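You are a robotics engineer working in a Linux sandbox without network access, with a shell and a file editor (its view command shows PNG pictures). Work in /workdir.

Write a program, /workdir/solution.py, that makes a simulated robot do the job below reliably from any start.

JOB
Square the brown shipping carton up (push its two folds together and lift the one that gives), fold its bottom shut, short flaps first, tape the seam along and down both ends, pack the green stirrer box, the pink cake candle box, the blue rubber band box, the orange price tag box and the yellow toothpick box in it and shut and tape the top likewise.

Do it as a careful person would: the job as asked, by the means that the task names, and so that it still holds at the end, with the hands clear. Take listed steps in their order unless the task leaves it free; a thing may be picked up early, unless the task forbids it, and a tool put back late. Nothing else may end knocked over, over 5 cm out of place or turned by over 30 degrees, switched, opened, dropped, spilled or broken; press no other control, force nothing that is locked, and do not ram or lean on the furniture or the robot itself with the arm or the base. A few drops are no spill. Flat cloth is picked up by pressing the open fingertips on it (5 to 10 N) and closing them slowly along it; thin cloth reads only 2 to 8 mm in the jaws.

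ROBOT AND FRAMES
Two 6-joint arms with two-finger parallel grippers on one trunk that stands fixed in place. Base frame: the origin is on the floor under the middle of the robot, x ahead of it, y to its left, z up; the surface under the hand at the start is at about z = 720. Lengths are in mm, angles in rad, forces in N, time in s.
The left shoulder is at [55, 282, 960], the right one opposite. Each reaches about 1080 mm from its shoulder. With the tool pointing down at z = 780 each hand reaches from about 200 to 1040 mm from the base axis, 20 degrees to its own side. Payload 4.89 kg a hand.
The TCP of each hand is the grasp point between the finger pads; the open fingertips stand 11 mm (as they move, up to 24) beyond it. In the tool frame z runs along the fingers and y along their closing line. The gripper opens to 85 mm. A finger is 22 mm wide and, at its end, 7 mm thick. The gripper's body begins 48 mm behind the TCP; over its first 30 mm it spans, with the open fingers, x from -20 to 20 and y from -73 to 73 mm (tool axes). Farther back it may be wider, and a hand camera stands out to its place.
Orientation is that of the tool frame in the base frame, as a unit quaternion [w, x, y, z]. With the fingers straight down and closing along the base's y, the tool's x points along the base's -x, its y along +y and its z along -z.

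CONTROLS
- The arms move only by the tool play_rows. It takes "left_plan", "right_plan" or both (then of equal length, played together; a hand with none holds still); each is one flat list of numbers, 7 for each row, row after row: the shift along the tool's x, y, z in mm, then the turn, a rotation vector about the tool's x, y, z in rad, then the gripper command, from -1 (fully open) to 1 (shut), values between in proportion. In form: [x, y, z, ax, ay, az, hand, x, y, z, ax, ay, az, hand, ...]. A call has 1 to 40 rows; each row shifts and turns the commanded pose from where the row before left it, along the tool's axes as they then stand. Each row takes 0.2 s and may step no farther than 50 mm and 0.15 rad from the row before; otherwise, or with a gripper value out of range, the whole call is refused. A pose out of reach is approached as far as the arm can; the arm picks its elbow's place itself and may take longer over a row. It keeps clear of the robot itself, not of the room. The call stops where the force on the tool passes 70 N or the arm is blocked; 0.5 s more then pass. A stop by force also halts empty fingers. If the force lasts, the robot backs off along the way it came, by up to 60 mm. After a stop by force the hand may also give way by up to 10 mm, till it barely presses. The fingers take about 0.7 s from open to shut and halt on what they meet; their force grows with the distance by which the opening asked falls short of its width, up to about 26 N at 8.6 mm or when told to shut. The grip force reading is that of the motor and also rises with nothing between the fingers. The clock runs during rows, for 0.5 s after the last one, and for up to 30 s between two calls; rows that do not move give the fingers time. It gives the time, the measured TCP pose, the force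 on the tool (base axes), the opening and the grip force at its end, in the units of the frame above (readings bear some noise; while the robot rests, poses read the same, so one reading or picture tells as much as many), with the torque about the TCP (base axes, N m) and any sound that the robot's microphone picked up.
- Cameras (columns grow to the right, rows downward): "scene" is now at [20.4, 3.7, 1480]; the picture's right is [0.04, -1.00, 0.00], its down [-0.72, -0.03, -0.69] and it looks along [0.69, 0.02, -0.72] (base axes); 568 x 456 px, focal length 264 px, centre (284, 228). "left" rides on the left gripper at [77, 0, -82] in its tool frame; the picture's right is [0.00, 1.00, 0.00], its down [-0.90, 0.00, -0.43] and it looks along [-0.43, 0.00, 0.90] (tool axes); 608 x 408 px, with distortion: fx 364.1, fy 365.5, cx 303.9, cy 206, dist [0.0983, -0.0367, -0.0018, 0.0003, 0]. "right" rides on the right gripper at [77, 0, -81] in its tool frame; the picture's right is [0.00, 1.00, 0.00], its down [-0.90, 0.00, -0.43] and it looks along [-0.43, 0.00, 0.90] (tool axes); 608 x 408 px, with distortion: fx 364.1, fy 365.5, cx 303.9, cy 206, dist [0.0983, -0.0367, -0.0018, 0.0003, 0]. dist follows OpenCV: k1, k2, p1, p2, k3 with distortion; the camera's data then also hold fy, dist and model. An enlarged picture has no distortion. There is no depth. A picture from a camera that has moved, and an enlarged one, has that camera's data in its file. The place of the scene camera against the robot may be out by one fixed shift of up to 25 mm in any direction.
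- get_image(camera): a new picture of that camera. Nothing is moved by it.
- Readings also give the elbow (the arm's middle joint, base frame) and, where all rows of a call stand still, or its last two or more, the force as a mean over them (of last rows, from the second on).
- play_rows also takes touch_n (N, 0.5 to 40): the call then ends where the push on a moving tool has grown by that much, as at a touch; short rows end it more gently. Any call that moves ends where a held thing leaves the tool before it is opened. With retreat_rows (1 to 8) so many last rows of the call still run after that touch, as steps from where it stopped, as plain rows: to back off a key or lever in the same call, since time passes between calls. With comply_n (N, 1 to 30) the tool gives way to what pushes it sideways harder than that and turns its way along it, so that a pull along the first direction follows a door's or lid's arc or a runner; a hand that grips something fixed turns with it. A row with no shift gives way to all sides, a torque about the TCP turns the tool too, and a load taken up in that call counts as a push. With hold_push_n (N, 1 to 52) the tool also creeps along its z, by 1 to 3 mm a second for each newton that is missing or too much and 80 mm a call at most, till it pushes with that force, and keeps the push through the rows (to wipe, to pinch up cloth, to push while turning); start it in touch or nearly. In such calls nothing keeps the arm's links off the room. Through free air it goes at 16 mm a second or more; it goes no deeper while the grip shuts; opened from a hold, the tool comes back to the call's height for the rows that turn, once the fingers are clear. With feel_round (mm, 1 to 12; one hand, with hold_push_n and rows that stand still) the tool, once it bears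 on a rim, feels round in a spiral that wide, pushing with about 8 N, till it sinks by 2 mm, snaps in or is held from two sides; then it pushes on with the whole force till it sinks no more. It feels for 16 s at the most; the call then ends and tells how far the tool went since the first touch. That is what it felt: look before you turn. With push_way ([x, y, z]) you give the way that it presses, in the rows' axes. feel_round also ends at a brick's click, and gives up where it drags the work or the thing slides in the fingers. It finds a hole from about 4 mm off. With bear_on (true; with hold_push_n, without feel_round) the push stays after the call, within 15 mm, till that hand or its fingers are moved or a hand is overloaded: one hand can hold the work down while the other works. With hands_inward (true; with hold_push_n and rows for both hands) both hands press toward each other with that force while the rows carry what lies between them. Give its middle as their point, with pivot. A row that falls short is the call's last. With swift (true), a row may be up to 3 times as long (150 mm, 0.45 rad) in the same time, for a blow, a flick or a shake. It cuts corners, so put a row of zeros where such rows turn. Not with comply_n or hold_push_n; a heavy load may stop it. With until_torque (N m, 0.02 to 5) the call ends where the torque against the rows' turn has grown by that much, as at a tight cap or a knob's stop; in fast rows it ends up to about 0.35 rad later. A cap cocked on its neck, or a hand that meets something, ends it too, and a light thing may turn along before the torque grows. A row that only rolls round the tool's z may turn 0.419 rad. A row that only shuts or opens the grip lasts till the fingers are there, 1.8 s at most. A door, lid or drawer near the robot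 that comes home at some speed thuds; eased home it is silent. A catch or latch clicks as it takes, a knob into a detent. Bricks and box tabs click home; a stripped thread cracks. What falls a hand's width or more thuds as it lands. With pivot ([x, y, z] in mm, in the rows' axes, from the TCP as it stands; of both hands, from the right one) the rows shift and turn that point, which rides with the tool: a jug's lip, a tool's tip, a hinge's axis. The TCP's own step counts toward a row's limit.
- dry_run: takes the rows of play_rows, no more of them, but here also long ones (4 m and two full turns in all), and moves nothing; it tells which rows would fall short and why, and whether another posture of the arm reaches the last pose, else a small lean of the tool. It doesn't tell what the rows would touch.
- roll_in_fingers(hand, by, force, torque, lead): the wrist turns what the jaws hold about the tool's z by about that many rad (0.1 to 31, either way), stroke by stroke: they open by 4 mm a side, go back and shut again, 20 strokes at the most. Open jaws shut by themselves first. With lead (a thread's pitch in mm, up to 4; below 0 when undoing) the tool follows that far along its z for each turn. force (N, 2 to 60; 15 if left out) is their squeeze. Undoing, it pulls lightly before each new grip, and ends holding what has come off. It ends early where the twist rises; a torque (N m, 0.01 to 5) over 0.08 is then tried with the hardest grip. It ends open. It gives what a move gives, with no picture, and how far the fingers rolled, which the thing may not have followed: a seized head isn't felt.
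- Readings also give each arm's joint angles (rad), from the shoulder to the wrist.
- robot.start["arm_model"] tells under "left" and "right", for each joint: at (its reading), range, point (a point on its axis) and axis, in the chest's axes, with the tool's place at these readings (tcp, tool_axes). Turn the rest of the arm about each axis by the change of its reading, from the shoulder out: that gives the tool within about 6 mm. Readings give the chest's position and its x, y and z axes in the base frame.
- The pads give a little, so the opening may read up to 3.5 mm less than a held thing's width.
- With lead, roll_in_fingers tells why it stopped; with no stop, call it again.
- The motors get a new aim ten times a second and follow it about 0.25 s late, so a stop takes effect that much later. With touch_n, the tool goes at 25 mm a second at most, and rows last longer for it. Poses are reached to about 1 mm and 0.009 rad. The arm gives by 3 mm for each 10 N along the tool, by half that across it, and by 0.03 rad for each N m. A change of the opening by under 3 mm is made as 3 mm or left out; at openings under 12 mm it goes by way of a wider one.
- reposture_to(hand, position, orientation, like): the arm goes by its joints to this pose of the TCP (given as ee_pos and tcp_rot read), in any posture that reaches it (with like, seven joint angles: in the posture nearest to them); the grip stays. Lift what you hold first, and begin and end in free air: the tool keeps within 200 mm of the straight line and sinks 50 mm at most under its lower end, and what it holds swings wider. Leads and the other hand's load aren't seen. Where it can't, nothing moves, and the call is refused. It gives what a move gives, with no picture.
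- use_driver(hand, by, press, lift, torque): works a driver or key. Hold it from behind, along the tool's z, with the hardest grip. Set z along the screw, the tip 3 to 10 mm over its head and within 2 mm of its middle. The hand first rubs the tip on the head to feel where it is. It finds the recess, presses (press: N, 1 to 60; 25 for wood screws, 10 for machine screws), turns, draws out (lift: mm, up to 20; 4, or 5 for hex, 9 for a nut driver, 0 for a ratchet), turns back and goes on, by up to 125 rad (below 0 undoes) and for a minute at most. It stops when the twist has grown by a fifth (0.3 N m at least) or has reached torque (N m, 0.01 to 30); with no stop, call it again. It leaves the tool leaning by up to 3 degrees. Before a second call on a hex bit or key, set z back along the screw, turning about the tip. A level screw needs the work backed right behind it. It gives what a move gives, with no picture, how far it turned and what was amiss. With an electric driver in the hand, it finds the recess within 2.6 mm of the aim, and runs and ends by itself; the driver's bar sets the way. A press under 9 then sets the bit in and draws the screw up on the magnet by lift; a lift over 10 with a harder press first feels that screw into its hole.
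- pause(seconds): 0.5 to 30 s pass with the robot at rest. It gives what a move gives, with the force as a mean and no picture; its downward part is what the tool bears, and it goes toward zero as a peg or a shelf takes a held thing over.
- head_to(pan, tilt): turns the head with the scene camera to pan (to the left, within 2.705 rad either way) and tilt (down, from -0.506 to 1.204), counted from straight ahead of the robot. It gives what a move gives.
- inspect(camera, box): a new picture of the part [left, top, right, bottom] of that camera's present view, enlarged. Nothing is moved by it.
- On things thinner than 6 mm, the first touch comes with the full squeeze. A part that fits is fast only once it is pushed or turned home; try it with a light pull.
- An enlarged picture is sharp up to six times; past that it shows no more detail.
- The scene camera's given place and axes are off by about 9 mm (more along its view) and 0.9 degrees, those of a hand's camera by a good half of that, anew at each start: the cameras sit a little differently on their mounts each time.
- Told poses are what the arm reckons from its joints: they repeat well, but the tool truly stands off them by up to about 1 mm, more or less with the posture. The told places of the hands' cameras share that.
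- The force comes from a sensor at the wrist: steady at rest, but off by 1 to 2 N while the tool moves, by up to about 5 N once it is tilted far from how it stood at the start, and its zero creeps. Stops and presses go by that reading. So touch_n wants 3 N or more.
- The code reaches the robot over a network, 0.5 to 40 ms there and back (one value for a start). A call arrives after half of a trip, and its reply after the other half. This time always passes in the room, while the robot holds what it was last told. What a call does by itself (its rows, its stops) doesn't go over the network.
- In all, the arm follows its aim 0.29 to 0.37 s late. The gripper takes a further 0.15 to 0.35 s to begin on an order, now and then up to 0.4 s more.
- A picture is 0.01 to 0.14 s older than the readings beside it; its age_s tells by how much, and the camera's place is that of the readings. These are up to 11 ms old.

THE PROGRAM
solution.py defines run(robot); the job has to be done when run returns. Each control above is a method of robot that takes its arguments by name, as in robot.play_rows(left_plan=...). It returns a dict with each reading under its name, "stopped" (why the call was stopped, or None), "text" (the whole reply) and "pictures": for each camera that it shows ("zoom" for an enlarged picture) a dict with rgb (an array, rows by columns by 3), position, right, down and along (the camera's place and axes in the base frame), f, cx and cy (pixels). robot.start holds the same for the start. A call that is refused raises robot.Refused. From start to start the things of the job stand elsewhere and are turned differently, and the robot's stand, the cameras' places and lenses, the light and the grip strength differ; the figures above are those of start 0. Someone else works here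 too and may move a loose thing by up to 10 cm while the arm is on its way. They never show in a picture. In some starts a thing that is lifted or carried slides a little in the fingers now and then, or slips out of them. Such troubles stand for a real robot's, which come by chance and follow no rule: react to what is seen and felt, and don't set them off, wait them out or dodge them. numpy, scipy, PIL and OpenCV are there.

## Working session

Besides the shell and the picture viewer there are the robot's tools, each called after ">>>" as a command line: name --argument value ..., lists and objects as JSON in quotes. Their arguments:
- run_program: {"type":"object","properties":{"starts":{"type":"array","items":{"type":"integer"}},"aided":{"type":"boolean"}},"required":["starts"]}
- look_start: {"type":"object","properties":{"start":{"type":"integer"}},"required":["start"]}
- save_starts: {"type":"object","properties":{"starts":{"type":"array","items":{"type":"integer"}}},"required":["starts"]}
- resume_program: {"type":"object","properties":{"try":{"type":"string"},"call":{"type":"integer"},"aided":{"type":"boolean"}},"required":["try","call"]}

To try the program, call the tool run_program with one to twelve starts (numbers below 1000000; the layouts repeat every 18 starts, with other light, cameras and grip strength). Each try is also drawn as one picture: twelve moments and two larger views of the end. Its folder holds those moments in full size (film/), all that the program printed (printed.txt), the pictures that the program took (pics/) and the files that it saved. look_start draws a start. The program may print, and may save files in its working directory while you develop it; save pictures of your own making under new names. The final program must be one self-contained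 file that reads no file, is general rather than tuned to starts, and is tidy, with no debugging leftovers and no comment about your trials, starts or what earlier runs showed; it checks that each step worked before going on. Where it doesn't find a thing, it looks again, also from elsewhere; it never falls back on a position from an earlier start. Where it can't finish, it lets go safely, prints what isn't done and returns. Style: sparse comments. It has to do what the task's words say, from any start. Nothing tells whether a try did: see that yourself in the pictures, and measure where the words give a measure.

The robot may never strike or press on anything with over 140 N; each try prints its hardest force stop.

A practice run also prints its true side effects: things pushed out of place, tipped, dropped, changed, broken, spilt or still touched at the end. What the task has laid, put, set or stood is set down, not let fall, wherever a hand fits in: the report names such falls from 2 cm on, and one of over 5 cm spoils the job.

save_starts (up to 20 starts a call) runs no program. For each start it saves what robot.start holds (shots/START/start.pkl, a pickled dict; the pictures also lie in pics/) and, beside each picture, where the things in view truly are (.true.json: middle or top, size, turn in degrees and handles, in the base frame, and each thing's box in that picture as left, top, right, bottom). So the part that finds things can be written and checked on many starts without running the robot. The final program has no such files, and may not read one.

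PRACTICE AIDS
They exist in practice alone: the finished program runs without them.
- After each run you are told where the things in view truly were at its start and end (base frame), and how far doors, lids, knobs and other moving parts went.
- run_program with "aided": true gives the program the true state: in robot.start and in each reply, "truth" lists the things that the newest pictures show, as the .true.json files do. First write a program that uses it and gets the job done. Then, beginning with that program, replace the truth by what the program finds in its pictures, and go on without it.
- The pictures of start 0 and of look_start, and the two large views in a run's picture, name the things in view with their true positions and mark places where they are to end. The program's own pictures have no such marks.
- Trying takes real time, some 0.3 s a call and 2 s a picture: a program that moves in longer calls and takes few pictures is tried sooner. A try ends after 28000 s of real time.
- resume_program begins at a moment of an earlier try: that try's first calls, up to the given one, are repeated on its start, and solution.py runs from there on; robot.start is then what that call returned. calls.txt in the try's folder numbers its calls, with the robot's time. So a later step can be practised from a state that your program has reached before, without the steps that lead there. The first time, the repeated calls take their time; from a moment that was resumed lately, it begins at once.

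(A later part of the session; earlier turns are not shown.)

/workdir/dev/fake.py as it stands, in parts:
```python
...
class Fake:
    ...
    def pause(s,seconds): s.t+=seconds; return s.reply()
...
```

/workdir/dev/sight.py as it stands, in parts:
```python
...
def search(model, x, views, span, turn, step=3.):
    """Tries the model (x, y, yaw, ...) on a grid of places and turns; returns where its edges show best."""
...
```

```bash
cd /workdir; grep -n "roll\|sag" runs/049_start845678/log.txt | head -34; echo; for f in runs/04[469]_*/log.txt; do python3 - $f <<'EOF'
import sys,re
L=[l for l in open(sys.argv[1]) if ' roll ' in l]
out=[];cur=[]
for l in L:
    m=re.search(r'roll (-?\d+) (-?\d+) off (\S+) push (\S+) gap \S+ \[(.*?)\] \[(.*?)\]',l)
    x,z=int(m[1]),int(m[2])
    if x<-112 and z<50: cur.append((z,float(m[4]),[float(v) for v in m[6].split()]))
    elif cur: out.append(cur);cur=[]
if cur: out.append(cur)
print(sys.argv[1].split('/')[1][-10:],' | '.join(' '.join(('*' if i and c[i-1][0]!=r[0] else '')+'%.1f'%r[1] for i,r in enumerate(c))+' Lz%.0f..%.0f'%(c[0][2][2],c[-1][2][2]) for c in out))
EOF
done
```

```text
50:165 roller -0.69 -4.5 0.97
51:165 sag (np.float64(1.9510404229167826), array([-190.9,   31. ,    0. ]))
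52:170   roll 120 -5 off 4.0 push 4.2 gap 22.0 [122.1  -1.   -4.5] [-0.5  0.4 16.3]
53:171   roll 120 13 off 5.8 push 4.2 gap 22.0 [120.8  -1.2  12.9] [-1.3  0.6 16.2]
54:172   roll 120 31 off 7.6 push 4.9 gap 22.0 [120.3  -1.1  31.4] [-2.4  0.8 16.5]
55:173   roll 120 45 off 8.5 push 5.1 gap 22.0 [119.8  -0.4  44.9] [-3.8  0.6 16.8]
56:177   roll 100 65 off 2.0 push 6.0 gap 22.0 [98.9  1.5 65.2] [ 0.7  0.  15.4]
57:178   roll 100 65 off 3.3 push 10.1 gap 22.0 [99.2  1.3 65.1] [ 1.4 -0.4 15.1]
58:180   roll 65 65 off 2.8 push 9.9 gap 22.0 [66.   0.5 65.1] [ 0.6 -0.4 15.6]
59:181   roll 35 65 off 2.4 push 8.0 gap 22.0 [35.4  0.8 65. ] [ 0.7  0.1 15.3]
60:183   roll 5 65 off 2.8 push 9.8 gap 22.0 [ 5.3  0.8 65.1] [ 0.5  0.2 15.5]
61:185   roll -25 65 off 2.5 push 8.4 gap 22.0 [-24.4   0.5  64.9] [ 0.   0.3 15.6]
63:191   roll -35 65 off 2.8 push 11.1 gap 22.0 [-33.6   0.1  65.2] [-0.7 -0.9  0.5]
64:192   roll -35 65 off 1.6 push 9.2 gap 22.0 [-33.8   0.3  65.3] [-0.8 -0.7  0.1]
65:194   roll -55 65 off 1.3 push 6.5 gap 22.0 [-53.7   0.6  65.5] [-0.9 -0.9  0.5]
66:197   roll -75 65 off 1.9 push 7.0 gap 22.0 [-73.7   0.1  65.5] [-0.9 -0.9  0.5]
67:199   roll -95 65 off 1.9 push 6.2 gap 22.0 [-93.9   0.4  65.5] [-0.9 -0.9  0.3]
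68:208   roll -119 46 off 4.0 push 2.8 gap 22.0 [-119.6    1.1   43.8] [-2.2 -1.3 15.5]
69:208   roll -119 46 off 7.0 push 5.7 gap 22.0 [-119.     0.4   41.9] [-1.5 -1.3 15.1]
70:210   roll -119 31 off 6.7 push 4.0 gap 22.0 [-118.7    0.7   28.4] [-1.8 -1.8 15.3]
71:211   roll -119 13 off 8.4 push 5.3 gap 22.0 [-118.1    0.2    8.8] [-1.6 -1.6 15.5]
72:212   roll -119 -5 off 8.6 push 4.6 gap 22.0 [-118.     0.5   -8.7] [-1.4 -1.7 15.3]
156:526 roller -1.4 -3.0 0.97
157:526 sag (np.float64(1.50634241675791), array([-190.2,   31. ,   -0. ]))
158:531   roll 120 -5 off 4.0 push 2.7 gap 22.0 [121.5  -0.5  -5.4] [-1.3  0.5 15.3]
159:532   roll 120 -5 off 7.9 push 4.5 gap 22.0 [121.2  -0.6  -5.7] [-1.3  0.4 15.1]
160:533   roll 120 13 off 9.2 push 4.6 gap 22.0 [120.9  -0.9  12. ] [-1.9  0.4 15.3]
161:534   roll 120 31 off 10.5 push 5.3 gap 22.0 [120.8  -1.3  29.5] [-2.   0.5 15.6]
162:535   roll 120 45 off 10.7 push 5.5 gap 22.0 [120.7  -1.2  44. ] [-2.   0.6 15.7]
163:540   roll 101 65 off 2.0 push 6.0 gap 22.0 [102.5  -0.2  64.2] [-1.4  0.3 15.1]
164:540   roll 101 65 off 3.3 push 9.9 gap 22.0 [102.7  -0.5  64. ] [-1.   0.5 15.2]
165:542   roll 66 65 off 2.9 push 8.2 gap 22.0 [68.7 -0.3 64.1] [-1.   0.6 15.2]
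166:544   roll 36 65 off 3.2 push 8.0 gap 22.0 [38.8 -0.5 64.2] [-1.1  0.1 15.2]
167:545   roll 6 65 off 3.6 push 9.7 gap 22.0 [ 9.3 -0.2 64.2] [-1.3  0.5 15.2]

_start1638 4.3 *5.2 *4.5 *5.4 Lz14..14 | 3.4 4.2 *5.7 *6.5 *4.9 Lz15..15
_start1657 3.8 5.4 *5.1 *5.1 *4.9 Lz14..14 | 5.9 *4.3 *6.0 *5.4 Lz14..14
_start1676 4.3 *5.3 *4.9 *4.6 Lz18..17 | 4.8 *5.3 *6.3 *4.6 Lz16..17
_start1695 4.1 *4.7 *4.5 *4.9 Lz14..14 | 5.8 *5.5 *4.8 *4.5 Lz16..16
_start1714 5.9 *5.7 *5.0 *5.3 Lz16..16 | 4.8 *5.2 *5.3 *5.2 Lz14..13
_start1733 3.2 4.1 *5.7 *5.2 *4.6 Lz15..15 | 5.0 *5.1 *5.1 *5.7 Lz17..17
_start1752 5.4 *5.7 *5.8 *5.2 Lz14..14 | 4.3 *5.1 *5.2 *5.4 Lz15..15
_start1771 3.2 4.2 *4.8 *4.8 *4.8 Lz17..17 | 4.5 *4.6 *5.7 *5.6 Lz17..17
_start1790 4.9 *5.5 *5.0 *4.8 Lz16..16 | 5.9 *5.6 *4.6 *5.9 Lz17..18
_start1809 3.2 4.5 *4.0 *4.6 *4.7 Lz14..14 | 5.4 *4.9 *5.9 *4.0 Lz15..16
_start1833 6.0 *5.1 *5.6 *4.4 Lz16..16 | 6.2 *5.2 *5.6 *6.0 Lz19..19
_start1847 4.1 *4.6 *6.0 *5.3 Lz17..16 | 6.0 *5.5 *4.4 *5.0 Lz16..15
_start1864 2.8 4.6 *6.0 *4.8 *4.7 Lz15..14 | 4.6 *4.6 *5.7 *5.4 Lz15..15
_start1884 4.7 *4.2 *4.6 *5.0 Lz14..14 | 3.1 5.2 *5.2 *5.2 *5.2 Lz15..14
_start1903 3.3 4.0 *3.6 *4.9 *5.3 Lz15..15 | 3.9 4.6 *5.3 *4.9 *5.0 Lz15..15
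_start1922 3.3 5.4 *4.0 *5.6 *5.1 Lz15..15 | 4.2 *4.3 *4.7 *4.7 Lz15..14
_start1942 2.6 4.8 *5.0 *4.7 *4.3 Lz15..15 | 4.8 *5.3 *5.9 *5.0 Lz15..14
_start1961 4.8 *7.0 *5.0 *5.5 Lz16..15 | 4.5 *5.6 *5.5 *4.6 Lz15..14
_start1977 5.3 *5.2 *4.8 *5.2 Lz16..16 | 5.9 *5.5 *4.6 *5.8 Lz15..14
_start1990 1.7 5.1 *5.2 *5.2 *5.9 Lz15..15 | 6.5 *4.7 *5.5 *4.9 Lz16..16
_start2010 4.6 *5.1 *4.5 *6.0 Lz17..17 | 3.8 5.1 *5.4 *4.8 *6.7 Lz16..16
_start2029 5.4 *4.3 *5.8 *6.0 Lz15..14 | 5.1 *5.2 *5.7 *5.2 Lz14..14
_start2048 4.6 *4.5 *5.4 *4.1 Lz16..16 | 5.5 *5.1 *5.6 *5.4 Lz14..14
_start2068 3.4 4.2 *5.0 *4.7 *5.0 Lz13..12 | 5.8 *4.7 *5.6 *5.2 Lz13..15
tart845678 2.8 5.7 *4.0 *5.3 *4.6 Lz16..15 | 6.7 *5.5 *5.2 *5.5 Lz16..16
```

```bash
cd /workdir; sed -n 125,150p runs/049_start845678/calls.txt | tr '\n' ';'; cat > solution.py <<'EOF'
import numpy as np
def run(robot):
    def show(r,tag):
        print(tag,'t',round(r['t'],1),'stopped',r.get('stopped'))
        for h in ('left','right'):
            print(' ',h,*[np.round(r[h+k],2) for k in ('_ee_pos','_contact_force','_moment','_finger_gap')])
    show(robot.start,'start')
    show(robot.pause(seconds=0.5),'rest')
    r=robot.inspect(camera='scene',box=[220,150,400,300])
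    T=r.get('truth',[]); T=T['things'] if isinstance(T,dict) else T
    for t in T:
        if t['name'] in('brown shipping carton','red tape gun') or 'wall' in t['name']: print(' ',t['name'],t['centre'],t['yaw'],t.get('tilt'))
    robot.get_image(camera='left')
EOF
```

```text
125 189.4 s pause;126 189.4 s get_image;127 190.9 s play_rows;128 191.7 s play_rows;129 194.2 s play_rows;130 196.6 s play_rows;131 199.0 s play_rows;132 200.6 s play_rows;133 202.0 s play_rows;134 202.9 s play_rows;135 203.7 s play_rows;136 206.5 s play_rows;137 207.6 s play_rows;138 208.4 s play_rows;139 209.6 s play_rows;140 210.8 s play_rows;141 212.1 s play_rows;142 214.7 s play_rows;143 216.3 s play_rows;144 218.1 s play_rows;145 218.2 s inspect;146 218.7 s inspect;147 221.9 s play_rows;148 223.0 s pause;149 223.0 s get_image;150 226.2 s play_rows;
```

>>> resume_program --try "048_start845678" --call 138 --aided true

```text
start 845678: the program crashed; ended at 213 s after 2 calls; force stops 0; side effects: order carton front bottom is still touched; tape gun is still touched; picture: runs/050_start845678/film.png
truly, at the start (base frame, mm): brown shipping carton middle [763.0, 9.0, 722.0], turned -90.0 degrees; green stirrer box middle [623.0, 222.0, 747.0], turned -94.0 degrees; brown shipping carton inside top [718.0, 9.0, 793.0], turned -90.0 degrees; pink cake candle box middle [708.0, 219.0, 745.0], turned -88.0 degrees; blue rubber band box middle [718.0, -304.0, 749.0], turned -91.0 degrees; orange price tag box middle [862.0, 269.0, 746.0], turned 177.0 degrees; yellow toothpick box middle [628.0, -307.0, 747.0], turned -85.0 degrees; brown shipping carton back bottom flap middle [676.0, -131.0, 731.0], turned to 0.0 degrees (shut 90.0, open 0.0); long goods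 board middle [748.0, 217.0, 730.0], turned -92.0 degrees; short goods board middle [676.0, -306.0, 726.0], turned -88.0 degrees; rubber ball middle [873.0, 212.0, 754.0], turned -92.0 degrees; brown shipping carton back wall middle [762.0, -131.0, 731.0], turned to 178.0 degrees (shut 90.0, open 0.0); brown shipping carton front bottom flap middle [676.0, 9.0, 722.0], turned to 0.0 degrees (shut 90.0, open 0.0); brown shipping carton left bottom flap middle [680.0, 45.0, 728.0], turned to 0.0 degrees (shut 90.0, open 0.0); brown shipping carton left wall middle [763.0, 44.0, 728.0], turned to 2.0 degrees (shut 90.0, open 0.0); brown shipping carton back top flap middle [849.0, -131.0, 731.0], turned to 0.0 degrees (shut 90.0, open 0.0)
truly, at the end (base frame, mm): brown shipping carton middle [698.0, 18.0, 841.0], turned 179.0 degrees; green stirrer box middle [623.0, 222.0, 747.0], turned -94.0 degrees; pink cake candle box middle [708.0, 219.0, 745.0], turned -88.0 degrees; orange price tag box middle [862.0, 269.0, 746.0], turned 177.0 degrees; brown shipping carton front bottom flap middle [697.0, -18.0, 892.0], turned to 90.3 degrees (shut 90.0, open 0.0); brown shipping carton left bottom flap middle [764.0, -54.0, 888.0], turned to 90.0 degrees (shut 90.0, open 0.0); red tape gun middle [493.0, -46.0, 1018.0], turned -2.0 degrees; brown shipping carton back bottom flap middle [688.0, -90.0, 892.0], turned to 90.2 degrees (shut 90.0, open 0.0); brown shipping carton left wall middle [799.0, -57.0, 841.0], turned to 87.2 degrees (shut 90.0, open 0.0); brown shipping carton right bottom flap middle [621.0, -54.0, 888.0], turned to 90.0 degrees (shut 90.0, open 0.0); brown shipping carton back wall middle [688.0, -126.0, 841.0], turned to 92.8 degrees (shut 90.0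, open 0.0); brown shipping carton right wall middle [586.0, -51.0, 841.0], turned to 87.2 degrees (shut 90.0, open 0.0); brown shipping carton front top flap middle [698.0, 17.0, 755.0], turned to 0.9 degrees (shut 90.0, open 0.0); brown shipping carton left top flap middle [799.0, -57.0, 759.0], turned to 0.0 degrees (shut 90.0, open 0.0); brown shipping carton back top flap middle [688.0, -125.0, 755.0], turned to 1.0 degrees (shut 90.0, open 0.0); brown shipping carton right top flap middle [586.0, -51.0, 759.0], turned to 0.2 degrees (shut 90.0, open 0.0)
truly, parts that move: brown shipping carton back bottom flap turns from 90 (shut) to 0 (open) degrees: 0 at the start, 0 to 90.4 on the way, 90.2 at the end; brown shipping carton back wall turns from 90 (shut) to 0 (open) degrees: 178 at the start, 45.2 to 178 on the way, 92.8 at the end; brown shipping carton front bottom flap turns from 90 (shut) to 0 (open) degrees: 0 at the start, 0 to 90.3 on the way, 90.3 at the end; brown shipping carton left bottom flap turns from 90 (shut) to 0 (open) degrees: 0 at the start, 0 to 91.1 on the way, 90 at the end; brown shipping carton left wall turns from 90 (shut) to 0 (open) degrees: 2 at the start, 2 to 134.8 on the way, 87.2 at the end; brown shipping carton back top flap turns from 90 (shut) to 0 (open) degrees: 0 at the start, -0.1 to 2.7 on the way, 1 at the end; brown shipping carton left top flap turns from 90 (shut) to 0 (open) degrees: 0 at the start, 0 to 0 on the way, 0 at the end; brown shipping carton front top flap turns from 90 (shut) to 0 (open) degrees: 0 at the start, -0.5 to 1.9 on the way, 0.9 at the end
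start t 212.0 stopped None
  left [728.4 -12.6 916.2] [-0.6 -0.7  3.3] [ 0.05 -0.1   0.05] 53.9
  right [ 445.1  -46.6 1038.2] [ 0.1  0.2 -2.9] [-0.1   0.4  -0.01] 22.0
rest t 213.0 stopped None
  left [728.4 -12.6 916.2] [-0.4 -0.4  2.8] [ 0.04 -0.11  0.05] 53.9
  right [ 445.3  -47.1 1038.1] [ 0.1  0.1 -2.8] [-0.09  0.41  0.  ] 22.0
  brown shipping carton [698.0, 18.0, 841.0] 179.0 90
  red tape gun [493.0, -46.0, 1018.0] -2.0 90
Traceback (most recent call last):
  File "solution.py", line 12, in run
    if t['name'] in('brown shipping carton','red tape gun') or 'wall' in t['name']: print(' ',t['name'],t['centre'],t['yaw'],t.get('tilt'))
                                                                                                                    ~^^^^^^^
KeyError: 'yaw'
```

>>> resume_program --try "048_start845678" --call 141 --aided true

```text
start 845678: the program crashed; ended at 216 s after 2 calls; force stops 0; side effects: order carton front bottom is still touched; tape gun is still touched; picture: runs/051_start845678/film.png
truly, at the start (base frame, mm): brown shipping carton middle [763.0, 9.0, 722.0], turned -90.0 degrees; green stirrer box middle [623.0, 222.0, 747.0], turned -94.0 degrees; brown shipping carton inside top [718.0, 9.0, 793.0], turned -90.0 degrees; pink cake candle box middle [708.0, 219.0, 745.0], turned -88.0 degrees; blue rubber band box middle [718.0, -304.0, 749.0], turned -91.0 degrees; orange price tag box middle [862.0, 269.0, 746.0], turned 177.0 degrees; yellow toothpick box middle [628.0, -307.0, 747.0], turned -85.0 degrees; brown shipping carton back bottom flap middle [676.0, -131.0, 731.0], turned to 0.0 degrees (shut 90.0, open 0.0); long goods board middle [748.0, 217.0, 730.0], turned -92.0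 degrees; short goods board middle [676.0, -306.0, 726.0], turned -88.0 degrees; rubber ball middle [873.0, 212.0, 754.0], turned -92.0 degrees; brown shipping carton back wall middle [762.0, -131.0, 731.0], turned to 178.0 degrees (shut 90.0, open 0.0); brown shipping carton front bottom flap middle [676.0, 9.0, 722.0], turned to 0.0 degrees (shut 90.0, open 0.0); brown shipping carton left bottom flap middle [680.0, 45.0, 728.0], turned to 0.0 degrees (shut 90.0, open 0.0); brown shipping carton left wall middle [763.0, 44.0, 728.0], turned to 2.0 degrees (shut 90.0, open 0.0); brown shipping carton back top flap middle [849.0, -131.0, 731.0], turned to 0.0 degrees (shut 90.0, open 0.0)
truly, at the end (base frame, mm): brown shipping carton middle [701.0, 17.0, 841.0], turned -179.0 degrees; green stirrer box middle [623.0, 222.0, 747.0], turned -94.0 degrees; brown shipping carton inside top [702.0, -55.0, 886.0], turned -179.0 degrees; pink cake candle box middle [708.0, 219.0, 745.0], turned -88.0 degrees; orange price tag box middle [862.0, 269.0, 746.0], turned 177.0 degrees; yellow toothpick box middle [628.0, -307.0, 747.0], turned -85.0 degrees; brown shipping carton front bottom flap middle [701.0, -19.0, 892.0], turned to 90.3 degrees (shut 90.0, open 0.0); red tape gun middle [510.0, -46.0, 1016.0], turned -2.0 degrees; brown shipping carton back bottom flap middle [696.0, -91.0, 892.0], turned to 90.2 degrees (shut 90.0, open 0.0); brown shipping carton right bottom flap middle [628.0, -58.0, 888.0], turned to 90.0 degrees (shut 90.0, open 0.0); brown shipping carton left wall middle [806.0, -53.0, 841.0], turned to 87.2 degrees (shut 90.0, open 0.0); brown shipping carton back wall middle [697.0, -127.0, 841.0], turned to 92.8 degrees (shut 90.0, open 0.0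); brown shipping carton right wall middle [592.0, -57.0, 841.0], turned to 87.2 degrees (shut 90.0, open 0.0); brown shipping carton front top flap middle [701.0, 16.0, 755.0], turned to 0.8 degrees (shut 90.0, open 0.0); brown shipping carton right top flap middle [592.0, -57.0, 759.0], turned to 0.2 degrees (shut 90.0, open 0.0); long goods board middle [748.0, 217.0, 730.0], turned -92.0 degrees
truly, parts that move: brown shipping carton back bottom flap turns from 90 (shut) to 0 (open) degrees: 0 at the start, 0 to 90.2 on the way, 90.2 at the end; brown shipping carton back wall turns from 90 (shut) to 0 (open) degrees: 178 at the start, 92.8 to 178 on the way, 92.8 at the end; brown shipping carton front bottom flap turns from 90 (shut) to 0 (open) degrees: 0 at the start, 0 to 90.3 on the way, 90.3 at the end; brown shipping carton left bottom flap turns from 90 (shut) to 0 (open) degrees: 0 at the start, 0 to 0 on the way, 0 at the end; brown shipping carton left wall turns from 90 (shut) to 0 (open) degrees: 2 at the start, 2 to 87.2 on the way, 87.2 at the end; brown shipping carton back top flap turns from 90 (shut) to 0 (open) degrees: 0 at the start, 0 to 0 on the way, 0 at the end; brown shipping carton right wall turns from 90 (shut) to 0 (open) degrees: 87.2 at the start, 87.2 to 87.2 on the way, 87.2 at the end; brown shipping carton front top flap turns from 90 (shut) to 0 (open) degrees: 0.9 at the start, 0.8 to 0.9 on the way, 0.8 at the end
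start t 214.7 stopped None
  left [728.6 -12.7 916.2] [ 0.3 -0.4  2.9] [ 0.02 -0.16  0.06] 53.9
  right [ 462.3  -47.5 1037.1] [-3.4  0.7 -2.9] [-0.13  0.73 -0.16] 22.0
rest t 215.7 stopped None
  left [728.6 -12.7 916.1] [ 0.4 -0.4  2.5] [ 0.02 -0.19  0.07] 53.9
  right [ 462.4  -47.5 1037.1] [-3.1  0.6 -2.8] [-0.17  0.77 -0.14] 22.0
  brown shipping carton [701.0, 17.0, 841.0] -179.0 90
  red tape gun [510.0, -46.0, 1016.0] -2.0 90
Traceback (most recent call last):
  File "solution.py", line 12, in run
    if t['name'] in('brown shipping carton','red tape gun') or 'wall' in t['name']: print(' ',t['name'],t['centre'],t['yaw'],t.get('tilt'))
                                                                                                                    ~^^^^^^^
KeyError: 'yaw'
```

>>> resume_program --try "048_start845678" --call 147 --aided true

```text
start 845678: the program crashed; ended at 221 s after 2 calls; force stops 0; side effects: order carton front bottom is still touched; tape gun is still touched; picture: runs/052_start845678/film.png
truly, at the start (base frame, mm): brown shipping carton middle [763.0, 9.0, 722.0], turned -90.0 degrees; green stirrer box middle [623.0, 222.0, 747.0], turned -94.0 degrees; brown shipping carton inside top [718.0, 9.0, 793.0], turned -90.0 degrees; pink cake candle box middle [708.0, 219.0, 745.0], turned -88.0 degrees; blue rubber band box middle [718.0, -304.0, 749.0], turned -91.0 degrees; orange price tag box middle [862.0, 269.0, 746.0], turned 177.0 degrees; yellow toothpick box middle [628.0, -307.0, 747.0], turned -85.0 degrees; brown shipping carton back bottom flap middle [676.0, -131.0, 731.0], turned to 0.0 degrees (shut 90.0, open 0.0); long goods board middle [748.0, 217.0, 730.0], turned -92.0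 degrees; short goods board middle [676.0, -306.0, 726.0], turned -88.0 degrees; rubber ball middle [873.0, 212.0, 754.0], turned -92.0 degrees; brown shipping carton back wall middle [762.0, -131.0, 731.0], turned to 178.0 degrees (shut 90.0, open 0.0); brown shipping carton front bottom flap middle [676.0, 9.0, 722.0], turned to 0.0 degrees (shut 90.0, open 0.0); brown shipping carton left bottom flap middle [680.0, 45.0, 728.0], turned to 0.0 degrees (shut 90.0, open 0.0); brown shipping carton left wall middle [763.0, 44.0, 728.0], turned to 2.0 degrees (shut 90.0, open 0.0); brown shipping carton back top flap middle [849.0, -131.0, 731.0], turned to 0.0 degrees (shut 90.0, open 0.0)
truly, at the end (base frame, mm): brown shipping carton middle [713.0, 16.0, 841.0], turned -176.0 degrees; green stirrer box middle [623.0, 222.0, 747.0], turned -94.0 degrees; brown shipping carton inside top [718.0, -55.0, 886.0], turned -176.0 degrees; pink cake candle box middle [708.0, 219.0, 745.0], turned -88.0 degrees; orange price tag box middle [862.0, 269.0, 746.0], turned 177.0 degrees; yellow toothpick box middle [628.0, -307.0, 747.0], turned -85.0 degrees; brown shipping carton front bottom flap middle [716.0, -19.0, 892.0], turned to 90.3 degrees (shut 90.0, open 0.0); red tape gun middle [525.0, -46.0, 1016.0], turned -2.0 degrees; brown shipping carton back bottom flap middle [715.0, -92.0, 892.0], turned to 90.2 degrees (shut 90.0, open 0.0); brown shipping carton right bottom flap middle [644.0, -62.0, 888.0], turned to 89.9 degrees (shut 90.0, open 0.0); brown shipping carton left wall middle [822.0, -48.0, 841.0], turned to 87.2 degrees (shut 90.0, open 0.0); brown shipping carton back wall middle [717.0, -127.0, 841.0], turned to 92.8 degrees (shut 90.0, open 0.0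); brown shipping carton right wall middle [609.0, -63.0, 841.0], turned to 87.2 degrees (shut 90.0, open 0.0); brown shipping carton front top flap middle [713.0, 16.0, 755.0], turned to 0.7 degrees (shut 90.0, open 0.0); brown shipping carton back top flap middle [717.0, -127.0, 755.0], turned to 1.0 degrees (shut 90.0, open 0.0); brown shipping carton right top flap middle [609.0, -63.0, 759.0], turned to 0.2 degrees (shut 90.0, open 0.0)
truly, parts that move: brown shipping carton back bottom flap turns from 90 (shut) to 0 (open) degrees: 0 at the start, 0 to 90.2 on the way, 90.2 at the end; brown shipping carton back wall turns from 90 (shut) to 0 (open) degrees: 178 at the start, 92.8 to 178 on the way, 92.8 at the end; brown shipping carton front bottom flap turns from 90 (shut) to 0 (open) degrees: 0 at the start, 0 to 90.3 on the way, 90.3 at the end; brown shipping carton left bottom flap turns from 90 (shut) to 0 (open) degrees: 0 at the start, 0 to 0 on the way, 0 at the end; brown shipping carton left wall turns from 90 (shut) to 0 (open) degrees: 2 at the start, 2 to 87.2 on the way, 87.2 at the end; brown shipping carton back top flap turns from 90 (shut) to 0 (open) degrees: 0 at the start, 0 to 1 on the way, 1 at the end; brown shipping carton right wall turns from 90 (shut) to 0 (open) degrees: 87.2 at the start, 87.2 to 87.2 on the way, 87.2 at the end; brown shipping carton front top flap turns from 90 (shut) to 0 (open) degrees: 0.9 at the start, 0.7 to 0.9 on the way, 0.7 at the end
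start t 219.6 stopped None
  left [728.5 -12.6 916.2] [ 0.7 -0.7  2.8] [ 0.06 -0.17  0.05] 53.9
  right [ 477.7  -47.8 1037.3] [-3.4  0.5 -2.6] [-0.15  0.8  -0.07] 22.0
rest t 220.6 stopped None
  left [728.5 -12.6 916.1] [ 0.7 -0.6  3.3] [ 0.08 -0.16  0.05] 53.9
  right [ 477.7  -47.7 1036.9] [-3.5  0.6 -2.7] [-0.14  0.79 -0.08] 22.0
  brown shipping carton [713.0, 16.0, 841.0] -176.0 90
  red tape gun [525.0, -46.0, 1016.0] -2.0 90
Traceback (most recent call last):
  File "solution.py", line 12, in run
    if t['name'] in('brown shipping carton','red tape gun') or 'wall' in t['name']: print(' ',t['name'],t['centre'],t['yaw'],t.get('tilt'))
                                                                                                                    ~^^^^^^^
KeyError: 'yaw'
```

```bash
cd /workdir; cat > dev/probe.py <<'EOF'
import numpy as np
def run(robot):
    r=robot.start
    print('t',round(r['t'],1),'stopped',r.get('stopped'))
    for h in ('left','right'):
        print(' ',h,*[np.round(r[h+k],2) for k in ('_ee_pos','_contact_force','_moment','_finger_gap')])
    print(r['text'][:400])
EOF
cp dev/probe.py solution.py
```

```text
(no output)
```

>>> resume_program --try "048_start845678" --call 134

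```text
start 845678: the program ran to its end; ended at 206 s after 0 calls; force stops 0; side effects: order carton front bottom is still touched; tape gun is still touched; picture: runs/053_start845678/film.png
truly, at the start (base frame, mm): brown shipping carton middle [763.0, 9.0, 722.0], turned -90.0 degrees; green stirrer box middle [623.0, 222.0, 747.0], turned -94.0 degrees; brown shipping carton inside top [718.0, 9.0, 793.0], turned -90.0 degrees; pink cake candle box middle [708.0, 219.0, 745.0], turned -88.0 degrees; blue rubber band box middle [718.0, -304.0, 749.0], turned -91.0 degrees; orange price tag box middle [862.0, 269.0, 746.0], turned 177.0 degrees; yellow toothpick box middle [628.0, -307.0, 747.0], turned -85.0 degrees; brown shipping carton back bottom flap middle [676.0, -131.0, 731.0], turned to 0.0 degrees (shut 90.0, open 0.0); long goods board middle [748.0, 217.0, 730.0], turned -92.0 degrees; short goods board middle [676.0, -306.0, 726.0], turned -88.0 degrees; rubber ball middle [873.0, 212.0, 754.0], turned -92.0 degrees; brown shipping carton back wall middle [762.0, -131.0, 731.0], turned to 178.0 degrees (shut 90.0, open 0.0); brown shipping carton front bottom flap middle [676.0, 9.0, 722.0], turned to 0.0 degrees (shut 90.0, open 0.0); brown shipping carton left bottom flap middle [680.0, 45.0, 728.0], turned to 0.0 degrees (shut 90.0, open 0.0); brown shipping carton left wall middle [763.0, 44.0, 728.0], turned to 2.0 degrees (shut 90.0, open 0.0); brown shipping carton back top flap middle [849.0, -131.0, 731.0], turned to 0.0 degrees (shut 90.0, open 0.0)
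truly, at the end (base frame, mm): brown shipping carton middle [696.0, 18.0, 841.0], turned 179.0 degrees; green stirrer box middle [623.0, 222.0, 747.0], turned -94.0 degrees; pink cake candle box middle [708.0, 219.0, 745.0], turned -88.0 degrees; orange price tag box middle [862.0, 269.0, 746.0], turned 177.0 degrees; yellow toothpick box middle [628.0, -307.0, 747.0], turned -85.0 degrees; brown shipping carton front bottom flap middle [695.0, -18.0, 892.0], turned to 90.3 degrees (shut 90.0, open 0.0); brown shipping carton left bottom flap middle [763.0, -54.0, 888.0], turned to 90.0 degrees (shut 90.0, open 0.0); red tape gun middle [525.0, -45.0, 1036.0], turned -2.0 degrees; brown shipping carton back bottom flap middle [687.0, -90.0, 892.0], turned to 90.3 degrees (shut 90.0, open 0.0); brown shipping carton left wall middle [798.0, -56.0, 841.0], turned to 87.2 degrees (shut 90.0, open 0.0); brown shipping carton right bottom flap middle [620.0, -53.0, 888.0], turned to 90.0 degrees (shut 90.0, open 0.0); brown shipping carton back wall middle [686.0, -125.0, 841.0], turned to 92.8 degrees (shut 90.0, open 0.0); brown shipping carton right wall middle [584.0, -51.0, 841.0], turned to 87.2 degrees (shut 90.0, open 0.0); brown shipping carton front top flap middle [696.0, 17.0, 755.0], turned to 1.1 degrees (shut 90.0, open 0.0); brown shipping carton left top flap middle [798.0, -56.0, 759.0], turned to 0.0 degrees (shut 90.0, open 0.0); brown shipping carton back top flap middle [686.0, -125.0, 755.0], turned to 1.0 degrees (shut 90.0, open 0.0)
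truly, parts that move: brown shipping carton back bottom flap turns from 90 (shut) to 0 (open) degrees: 0 at the start, 0 to 90.4 on the way, 90.3 at the end; brown shipping carton back wall turns from 90 (shut) to 0 (open) degrees: 178 at the start, 45.2 to 178 on the way, 92.8 at the end; brown shipping carton front bottom flap turns from 90 (shut) to 0 (open) degrees: 0 at the start, 0 to 90.3 on the way, 90.3 at the end; brown shipping carton left bottom flap turns from 90 (shut) to 0 (open) degrees: 0 at the start, 0 to 91.1 on the way, 90 at the end; brown shipping carton left wall turns from 90 (shut) to 0 (open) degrees: 2 at the start, 2 to 134.8 on the way, 87.2 at the end; brown shipping carton back top flap turns from 90 (shut) to 0 (open) degrees: 0 at the start, -0.1 to 2.7 on the way, 1 at the end; brown shipping carton left top flap turns from 90 (shut) to 0 (open) degrees: 0 at the start, 0 to 0 on the way, 0 at the end; brown shipping carton front top flap turns from 90 (shut) to 0 (open) degrees: 0 at the start, -0.5 to 1.9 on the way, 1.1 at the end
t 205.6 stopped None
  left [727.2 -13.4 916. ] [-0.7 -0.6  5.2] [ 0.07 -0.01  0.01] 54.2
  right [ 476.9  -47.1 1055.2] [0.3 0.9 1.4] [-0.12 -0.11 -0.06] 22.0
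t: 205.6
left_ee_pos: [727.2, -13.4, 916.0]
left_tcp_rot: [0.153, 0.696, 0.685, -0.153]
left_contact_force: [-0.7, -0.6, 5.2]
left_moment: [0.07, -0.01, 0.01]
left_finger_gap: 54.2
left_finger_force: 0.0
left_joint angles: [0.279, 0.709, 0.0, 1.281, 2.114, 1.15, -1.281]
left_elbow: [324.1, 337.0, 1282.9]
right_ee_pos: [476.9, -47.1, 1055.2]
right_tcp_rot: [0.045, 0.502, 0.701, 0.504]
right_contact
```

>>> resume_program --try "048_start845678" --call 136

```text
start 845678: the program ran to its end; ended at 208 s after 0 calls; force stops 0; side effects: order carton front bottom is still touched; tape gun is still touched; picture: runs/054_start845678/film.png
truly, at the start (base frame, mm): brown shipping carton middle [763.0, 9.0, 722.0], turned -90.0 degrees; green stirrer box middle [623.0, 222.0, 747.0], turned -94.0 degrees; brown shipping carton inside top [718.0, 9.0, 793.0], turned -90.0 degrees; pink cake candle box middle [708.0, 219.0, 745.0], turned -88.0 degrees; blue rubber band box middle [718.0, -304.0, 749.0], turned -91.0 degrees; orange price tag box middle [862.0, 269.0, 746.0], turned 177.0 degrees; yellow toothpick box middle [628.0, -307.0, 747.0], turned -85.0 degrees; brown shipping carton back bottom flap middle [676.0, -131.0, 731.0], turned to 0.0 degrees (shut 90.0, open 0.0); long goods board middle [748.0, 217.0, 730.0], turned -92.0 degrees; short goods board middle [676.0, -306.0, 726.0], turned -88.0 degrees; rubber ball middle [873.0, 212.0, 754.0], turned -92.0 degrees; brown shipping carton back wall middle [762.0, -131.0, 731.0], turned to 178.0 degrees (shut 90.0, open 0.0); brown shipping carton front bottom flap middle [676.0, 9.0, 722.0], turned to 0.0 degrees (shut 90.0, open 0.0); brown shipping carton left bottom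 flap middle [680.0, 45.0, 728.0], turned to 0.0 degrees (shut 90.0, open 0.0); brown shipping carton left wall middle [763.0, 44.0, 728.0], turned to 2.0 degrees (shut 90.0, open 0.0); brown shipping carton back top flap middle [849.0, -131.0, 731.0], turned to 0.0 degrees (shut 90.0, open 0.0)
truly, at the end (base frame, mm): brown shipping carton middle [696.0, 18.0, 841.0], turned 179.0 degrees; green stirrer box middle [623.0, 222.0, 747.0], turned -94.0 degrees; brown shipping carton inside top [695.0, -54.0, 886.0], turned 179.0 degrees; pink cake candle box middle [708.0, 219.0, 745.0], turned -88.0 degrees; orange price tag box middle [862.0, 269.0, 746.0], turned 177.0 degrees; yellow toothpick box middle [628.0, -307.0, 747.0], turned -85.0 degrees; brown shipping carton front bottom flap middle [695.0, -18.0, 892.0], turned to 90.3 degrees (shut 90.0, open 0.0); brown shipping carton left bottom flap middle [763.0, -54.0, 888.0], turned to 90.0 degrees (shut 90.0, open 0.0); red tape gun middle [525.0, -46.0, 1036.0], turned -2.0 degrees; brown shipping carton back bottom flap middle [687.0, -90.0, 892.0], turned to 90.2 degrees (shut 90.0, open 0.0); brown shipping carton left wall middle [798.0, -56.0, 841.0], turned to 87.2 degrees (shut 90.0, open 0.0); brown shipping carton right bottom flap middle [620.0, -54.0, 888.0], turned to 90.0 degrees (shut 90.0, open 0.0); brown shipping carton right wall middle [585.0, -51.0, 841.0], turned to 87.2 degrees (shut 90.0, open 0.0); brown shipping carton front top flap middle [696.0, 17.0, 755.0], turned to 0.9 degrees (shut 90.0, open 0.0); brown shipping carton right top flap middle [585.0, -51.0, 759.0], turned to 0.2 degrees (shut 90.0, open 0.0); long goods board middle [748.0, 217.0, 730.0], turned -92.0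 degrees
truly, parts that move: brown shipping carton back bottom flap turns from 90 (shut) to 0 (open) degrees: 0 at the start, 0 to 90.3 on the way, 90.2 at the end; brown shipping carton back wall turns from 90 (shut) to 0 (open) degrees: 178 at the start, 178 to 178 on the way, 178 at the end; brown shipping carton front bottom flap turns from 90 (shut) to 0 (open) degrees: 0 at the start, 0 to 90.3 on the way, 90.3 at the end; brown shipping carton left bottom flap turns from 90 (shut) to 0 (open) degrees: 0 at the start, 0 to 90 on the way, 90 at the end; brown shipping carton left wall turns from 90 (shut) to 0 (open) degrees: 2 at the start, 2 to 87.2 on the way, 87.2 at the end; brown shipping carton back top flap turns from 90 (shut) to 0 (open) degrees: 0 at the start, 0 to 0 on the way, 0 at the end; brown shipping carton right bottom flap turns from 90 (shut) to 0 (open) degrees: 90 at the start, 90 to 90 on the way, 90 at the end; brown shipping carton right wall turns from 90 (shut) to 0 (open) degrees: 87.2 at the start, 87.2 to 87.2 on the way, 87.2 at the end
t 207.9 stopped None
  left [727.7 -13.3 916. ] [-7.8  0.3 17.1] [ 0.2   0.4  -0.01] 54.9
  right [ 476.6  -47.2 1055.3] [1.  0.4 0.5] [-0.14  0.03 -0.05] 22.0
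t: 207.9
left_ee_pos: [727.7, -13.3, 916.0]
left_tcp_rot: [0.155, 0.696, 0.684, -0.154]
left_contact_force: [-7.8, 0.3, 17.1]
left_moment: [0.2, 0.4, -0.01]
left_finger_gap: 54.9
left_finger_force: 6.9
left_joint angles: [0.278, 0.71, 0.0, 1.281, 2.115, 1.147, -1.285]
left_elbow: [324.1, 337.0, 1281.9]
right_ee_pos: [476.6, -47.2, 1055.3]
right_tcp_rot: [0.045, 0.502, 0.701, 0.504]
right_contact_f
```

>>> resume_program --try "048_start845678" --call 137

```text
start 845678: the program ran to its end; ended at 210 s after 0 calls; force stops 0; side effects: order carton front bottom is still touched; tape gun is still touched; picture: runs/055_start845678/film.png
truly, at the start (base frame, mm): brown shipping carton middle [763.0, 9.0, 722.0], turned -90.0 degrees; green stirrer box middle [623.0, 222.0, 747.0], turned -94.0 degrees; brown shipping carton inside top [718.0, 9.0, 793.0], turned -90.0 degrees; pink cake candle box middle [708.0, 219.0, 745.0], turned -88.0 degrees; blue rubber band box middle [718.0, -304.0, 749.0], turned -91.0 degrees; orange price tag box middle [862.0, 269.0, 746.0], turned 177.0 degrees; yellow toothpick box middle [628.0, -307.0, 747.0], turned -85.0 degrees; brown shipping carton back bottom flap middle [676.0, -131.0, 731.0], turned to 0.0 degrees (shut 90.0, open 0.0); long goods board middle [748.0, 217.0, 730.0], turned -92.0 degrees; short goods board middle [676.0, -306.0, 726.0], turned -88.0 degrees; rubber ball middle [873.0, 212.0, 754.0], turned -92.0 degrees; brown shipping carton back wall middle [762.0, -131.0, 731.0], turned to 178.0 degrees (shut 90.0, open 0.0); brown shipping carton front bottom flap middle [676.0, 9.0, 722.0], turned to 0.0 degrees (shut 90.0, open 0.0); brown shipping carton left bottom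 flap middle [680.0, 45.0, 728.0], turned to 0.0 degrees (shut 90.0, open 0.0); brown shipping carton left wall middle [763.0, 44.0, 728.0], turned to 2.0 degrees (shut 90.0, open 0.0); brown shipping carton back top flap middle [849.0, -131.0, 731.0], turned to 0.0 degrees (shut 90.0, open 0.0)
truly, at the end (base frame, mm): brown shipping carton middle [696.0, 18.0, 841.0], turned 179.0 degrees; green stirrer box middle [623.0, 222.0, 747.0], turned -94.0 degrees; brown shipping carton inside top [695.0, -53.0, 886.0], turned 179.0 degrees; pink cake candle box middle [708.0, 219.0, 745.0], turned -88.0 degrees; orange price tag box middle [862.0, 269.0, 746.0], turned 177.0 degrees; yellow toothpick box middle [628.0, -307.0, 747.0], turned -85.0 degrees; brown shipping carton front bottom flap middle [695.0, -17.0, 892.0], turned to 90.3 degrees (shut 90.0, open 0.0); brown shipping carton left bottom flap middle [763.0, -53.0, 888.0], turned to 90.0 degrees (shut 90.0, open 0.0); red tape gun middle [513.0, -45.0, 1036.0], turned -2.0 degrees; brown shipping carton back bottom flap middle [687.0, -89.0, 892.0], turned to 90.2 degrees (shut 90.0, open 0.0); brown shipping carton left wall middle [798.0, -56.0, 841.0], turned to 87.2 degrees (shut 90.0, open 0.0); brown shipping carton right wall middle [585.0, -51.0, 841.0], turned to 87.2 degrees (shut 90.0, open 0.0); brown shipping carton front top flap middle [696.0, 18.0, 755.0], turned to 1.4 degrees (shut 90.0, open 0.0); brown shipping carton right top flap middle [585.0, -51.0, 759.0], turned to 0.2 degrees (shut 90.0, open 0.0); long goods board middle [748.0, 217.0, 730.0], turned -92.0 degrees; rubber ball middle [873.0, 212.0, 754.0], turned -92.0 degrees
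truly, parts that move: brown shipping carton back bottom flap turns from 90 (shut) to 0 (open) degrees: 0 at the start, 0 to 90.3 on the way, 90.2 at the end; brown shipping carton back wall turns from 90 (shut) to 0 (open) degrees: 178 at the start, 178 to 178 on the way, 178 at the end; brown shipping carton front bottom flap turns from 90 (shut) to 0 (open) degrees: 0 at the start, 0 to 90.3 on the way, 90.3 at the end; brown shipping carton left bottom flap turns from 90 (shut) to 0 (open) degrees: 0 at the start, 0 to 90 on the way, 90 at the end; brown shipping carton left wall turns from 90 (shut) to 0 (open) degrees: 2 at the start, 2 to 87.2 on the way, 87.2 at the end; brown shipping carton back top flap turns from 90 (shut) to 0 (open) degrees: 0 at the start, 0 to 0 on the way, 0 at the end; brown shipping carton right bottom flap turns from 90 (shut) to 0 (open) degrees: 90 at the start, 90 to 90 on the way, 90 at the end; brown shipping carton right wall turns from 90 (shut) to 0 (open) degrees: 87.2 at the start, 87.2 to 87.2 on the way, 87.2 at the end
t 209.6 stopped stopped in row 3 (left hand): the held thing left the tool; the commanded pose is now the measured one
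  left [728.3 -12.8 916.1] [-0.9 -0.9  3.4] [ 0.1  -0.16  0.06] 53.6
  right [ 465.   -47.  1054.8] [ 0.3  0.8 -1.1] [-0.1   0.1  -0.03] 22.0
t: 209.6
left_ee_pos: [728.3, -12.8, 916.1]
left_tcp_rot: [0.155, 0.696, 0.684, -0.154]
left_contact_force: [-0.9, -0.9, 3.4]
left_moment: [0.1, -0.16, 0.06]
left_finger_gap: 53.6
left_finger_force: 0.2
left_joint angles: [0.278, 0.709, 0.0, 1.281, 2.115, 1.147, -1.286]
left_elbow: [324.1, 338.0, 1281.9]
right_ee_pos: [465.0, -47.0, 1054.8]
right_tcp_rot: [0.047, 0.501, 0.702, 0.504]
right_contact
```

```bash
cd /workdir; cp dev/old/final_c.py solution.py
```

```text
(no output)
```

```bash
cd /workdir; grep -n "def play" -A62 dev/core.py | grep -n "log("; grep -h -B1 -A1 "left the tool" runs/0{33,37,44,46,49}_*/log.txt | cut -c1-150 | head -90; grep -c "left the tool" runs/0{33,37,44,46,49}_*/log.txt | grep -v ":0" | wc -l; ls runs/0{33,37,44,46,49}_*/log.txt | wc -l
```

```text
0
49
```

```bash
cd /workdir; sed -n '/def play/,/def grip/p' dev/core.py; head -30 runs/049_start845678/log.txt | cut -c1-140; cat dev/x3.py
```

```text
    def play(self, paths, **options):
        """Plays one pose a row; returns why it stopped, or None."""
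        count, first = len(next(iter(paths.values()))), 0
        while first < count:
            plans, last = {}, min(count, first + 40)
            for hand, path in paths.items():
                (p, R, _), rows = self.aim[hand], []
                for p1, R1, gap in path[first:last]:
                    rows += [*R.T @ (p1 - p), *Rotation.from_matrix(R.T @ R1).as_rotvec(), 1 - 2 * gap / OPEN]
                    p, R = p1, R1
                plans[hand + '_plan'] = [round(float(v), 5) for v in rows]
                self.aim[hand] = path[last - 1]
            self.now = self.robot.play_rows(**plans, **options)
            why = self.now['stopped']
            if why:
                row = re.search(r'row (\d+)', why)
                self.row = first + (int(row.group(1)) if row else 1) - 1
                for hand in HANDS:
                    gap = paths[hand][min(self.row, count - 1)][2] if hand in paths else self.aim[hand][2]
                    self.aim[hand] = self.pose(hand) + (gap,)
                return why
            first = last

    def rows(self, ways, step, turn):
        at = {h: self.aim[h] for h in ways}
        paths = {h: [] for h in ways}
        for i in range(max(map(len, ways.values()))):
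            goal = {h: (tuple(w[min(i, len(w) - 1)]) + at[h][len(w[min(i, len(w) - 1)]):]) for h, w in ways.items()}
            spin = {h: Rotation.from_matrix(at[h][1].T @ goal[h][1]).as_rotvec() for h in ways}
            n = max(max(np.linalg.norm(goal[h][0] - at[h][0]) / step, np.linalg.norm(spin[h]) / turn) for h in ways)
            n = max(1, int(np.ceil(n)))
            for h in ways:
                paths[h] += [(at[h][0] + (goal[h][0] - at[h][0]) * k / n,
                              at[h][1] @ Rotation.from_rotvec(spin[h] * k / n).as_matrix(), goal[h][2])
                             for k in range(1, n + 1)]
            at = goal
        return paths

    def move(self, left=None, right=None, step=45., turn=0.14, touch=None):
        """Goes through the poses (a short tuple keeps the rest). With touch, returns whether it touched."""
        ways = {h: w if isinstance(w, list) else [w] for h, w in zip(HANDS, (left, right)) if w is not None}
        paths = self.rows(ways, step, turn)
        for _ in range(6):
            why = self.play(paths, **({'touch_n': touch} if touch else {}))
            if not why:
                break
            if 'left the tool' in why:
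                paths = self.rows({h: path[self.row:] or path[-1:] for h, path in paths.items()}, 48, 0.145)
            elif touch and 'as much as was asked' in why:
                return True
            else:
                raise Trouble(why)
        for hand in ways:
            if np.linalg.norm(self.lag(hand)) > 25:
                self.aim[hand] = self.pose(hand) + self.aim[hand][2:]
                raise Trouble('the %s hand fell short of its aim' % hand)
        return False

    def go(self, hand, way, **options):
        return self.move(**{hand: way}, **options)

    def by(self, hand, shift):
        return (self.aim[hand][0] + shift,)

    def grip(self, hand, gap):
4 rough {'left': array([728., 244.,  -3.]), 'right': array([ 660., -280.,    3.])}
15 calibrated [ 748.   218.4   -2.4  677.1 -304.     2.1   15.    -6.1    5.2    3.4    9.2    1.9   -2.6    0.9   -4.5   10.    -2.9    1.5
15 survey 546.0 -52.8 (array([ 759. , -471.9,  749. ]), np.float64(8.573624251343546))
15 flat [762.4 -58.9   0. ] 0.79
23 flat [762.1 -58.9   0. ] 0.69
30 flat [607.2 -67.1   3.2] 0.64
31 flat [607.1 -67.    3.2] 0.65
36 flat [597.9 -66.   -0.5] 0.64
40 flat [598.1 -65.9  -0.5] 0.80
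42 floor -0.21 179 17.7
46 push [ 0.9 30.7  4.9] [ -2.6 -31.6   1. ]
48 opened 12.0 [ 1.9 29.2  3.9] [ -3.6 -26.2   0.8] 
50 opened 40.0 [0.4 4.6 1.8] [-0.6 -4.3  0.2] 
53 opened 100.0 [-1.3  0.6  5.3] [ 0.4 -0.5 -2.4] 
56 alone [-0.4 -0.3  6. ] 
59 top 1.1 [ 0.  -0.2  0.5] [-1.5 -0.1  6.4] 
60 right alone [-0.8 -0.5  6.2] 
61 over 103.8 1.4 [-1.5 -0.2  6.4] 
62 over 107.6 1.7 [-1.2 -0.3  4.4] 
63 over 111.3 1.5 [-1.9 -1.2  6. ] 
64 over 115.1 1.8 [-2.3 -1.4  5.1] 
64 over 118.9 1.8 [-1.8 -1.8  5. ] 
65 over 122.7 1.8 [-1.7 -1.3  3.5] 
66 over 126.4 1.4 [-1.3 -1.9  3.3] 
67 over 130.2 0.88 [ 0.  -1.5  3.4] 
68 over 134.0 0.40 [ 0.4 -0.6  1.8] 
79 back [2.4 0.4 7.9] 
81 rest 
84 carton [599.9 -39.8  -1.2   3.6] 0.93
90 squeeze [-1.7  9.9 -0.1] [ -0.4 -10.7   0.5]
# dev only: makes the program's own first looks fail, to exercise the fallbacks
CNT={}
def once(k,n=1):
    CNT[k]=CNT.get(k,0)+1; return CNT[k]<=n
_flat=Eyes.flat
def flat(s,*h):
    r=_flat(s,*h)
    return None if not h and once('flat',4) else r
Eyes.flat=flat
_carton=Eyes.carton
def carton(s,model,guess,more,hands=()):
    r=_carton(s,model,guess,more,hands); CNT['c']=CNT.get('c',0)+1
    if CNT['c']%2: log('FORCED carton miss'); return None
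    return r
Eyes.carton=carton
_roller=Eyes.roller
def roller(s,*a):
    r=_roller(s,*a)
    return V(0,-40) if once('roller') else r
Eyes.roller=roller
_taped=Eyes.taped
def taped(s,view,box,xs,zs):
    r=_taped(s,view,box,xs,zs); CNT['t']=CNT.get('t',0)+1
    return r&(CNT['t'] not in (1,3))
Eyes.taped=taped
_seek=Job.seek
def seek(s,name,tops,stage):
    r=_seek(s,name,tops,stage); log('seek',name,stage,r and r[0].o)
    if name=='green' and stage<3 and once('g',3) or name=='blue' and stage==0: return None
    return r
Job.seek=seek
_held=Eyes.held
def held(s,name,*a):
    r=_held(s,name,*a)
    return r+V(30,0,0,0) if name in('pink','yellow') and once('h'+name) else r
Eyes.held=held
_place=Job.place
def place(s,hand,name,*a):
    r=_place(s,hand,name,*a)
    return None if name in('orange','blue','yellow') else r
Job.place=place
```

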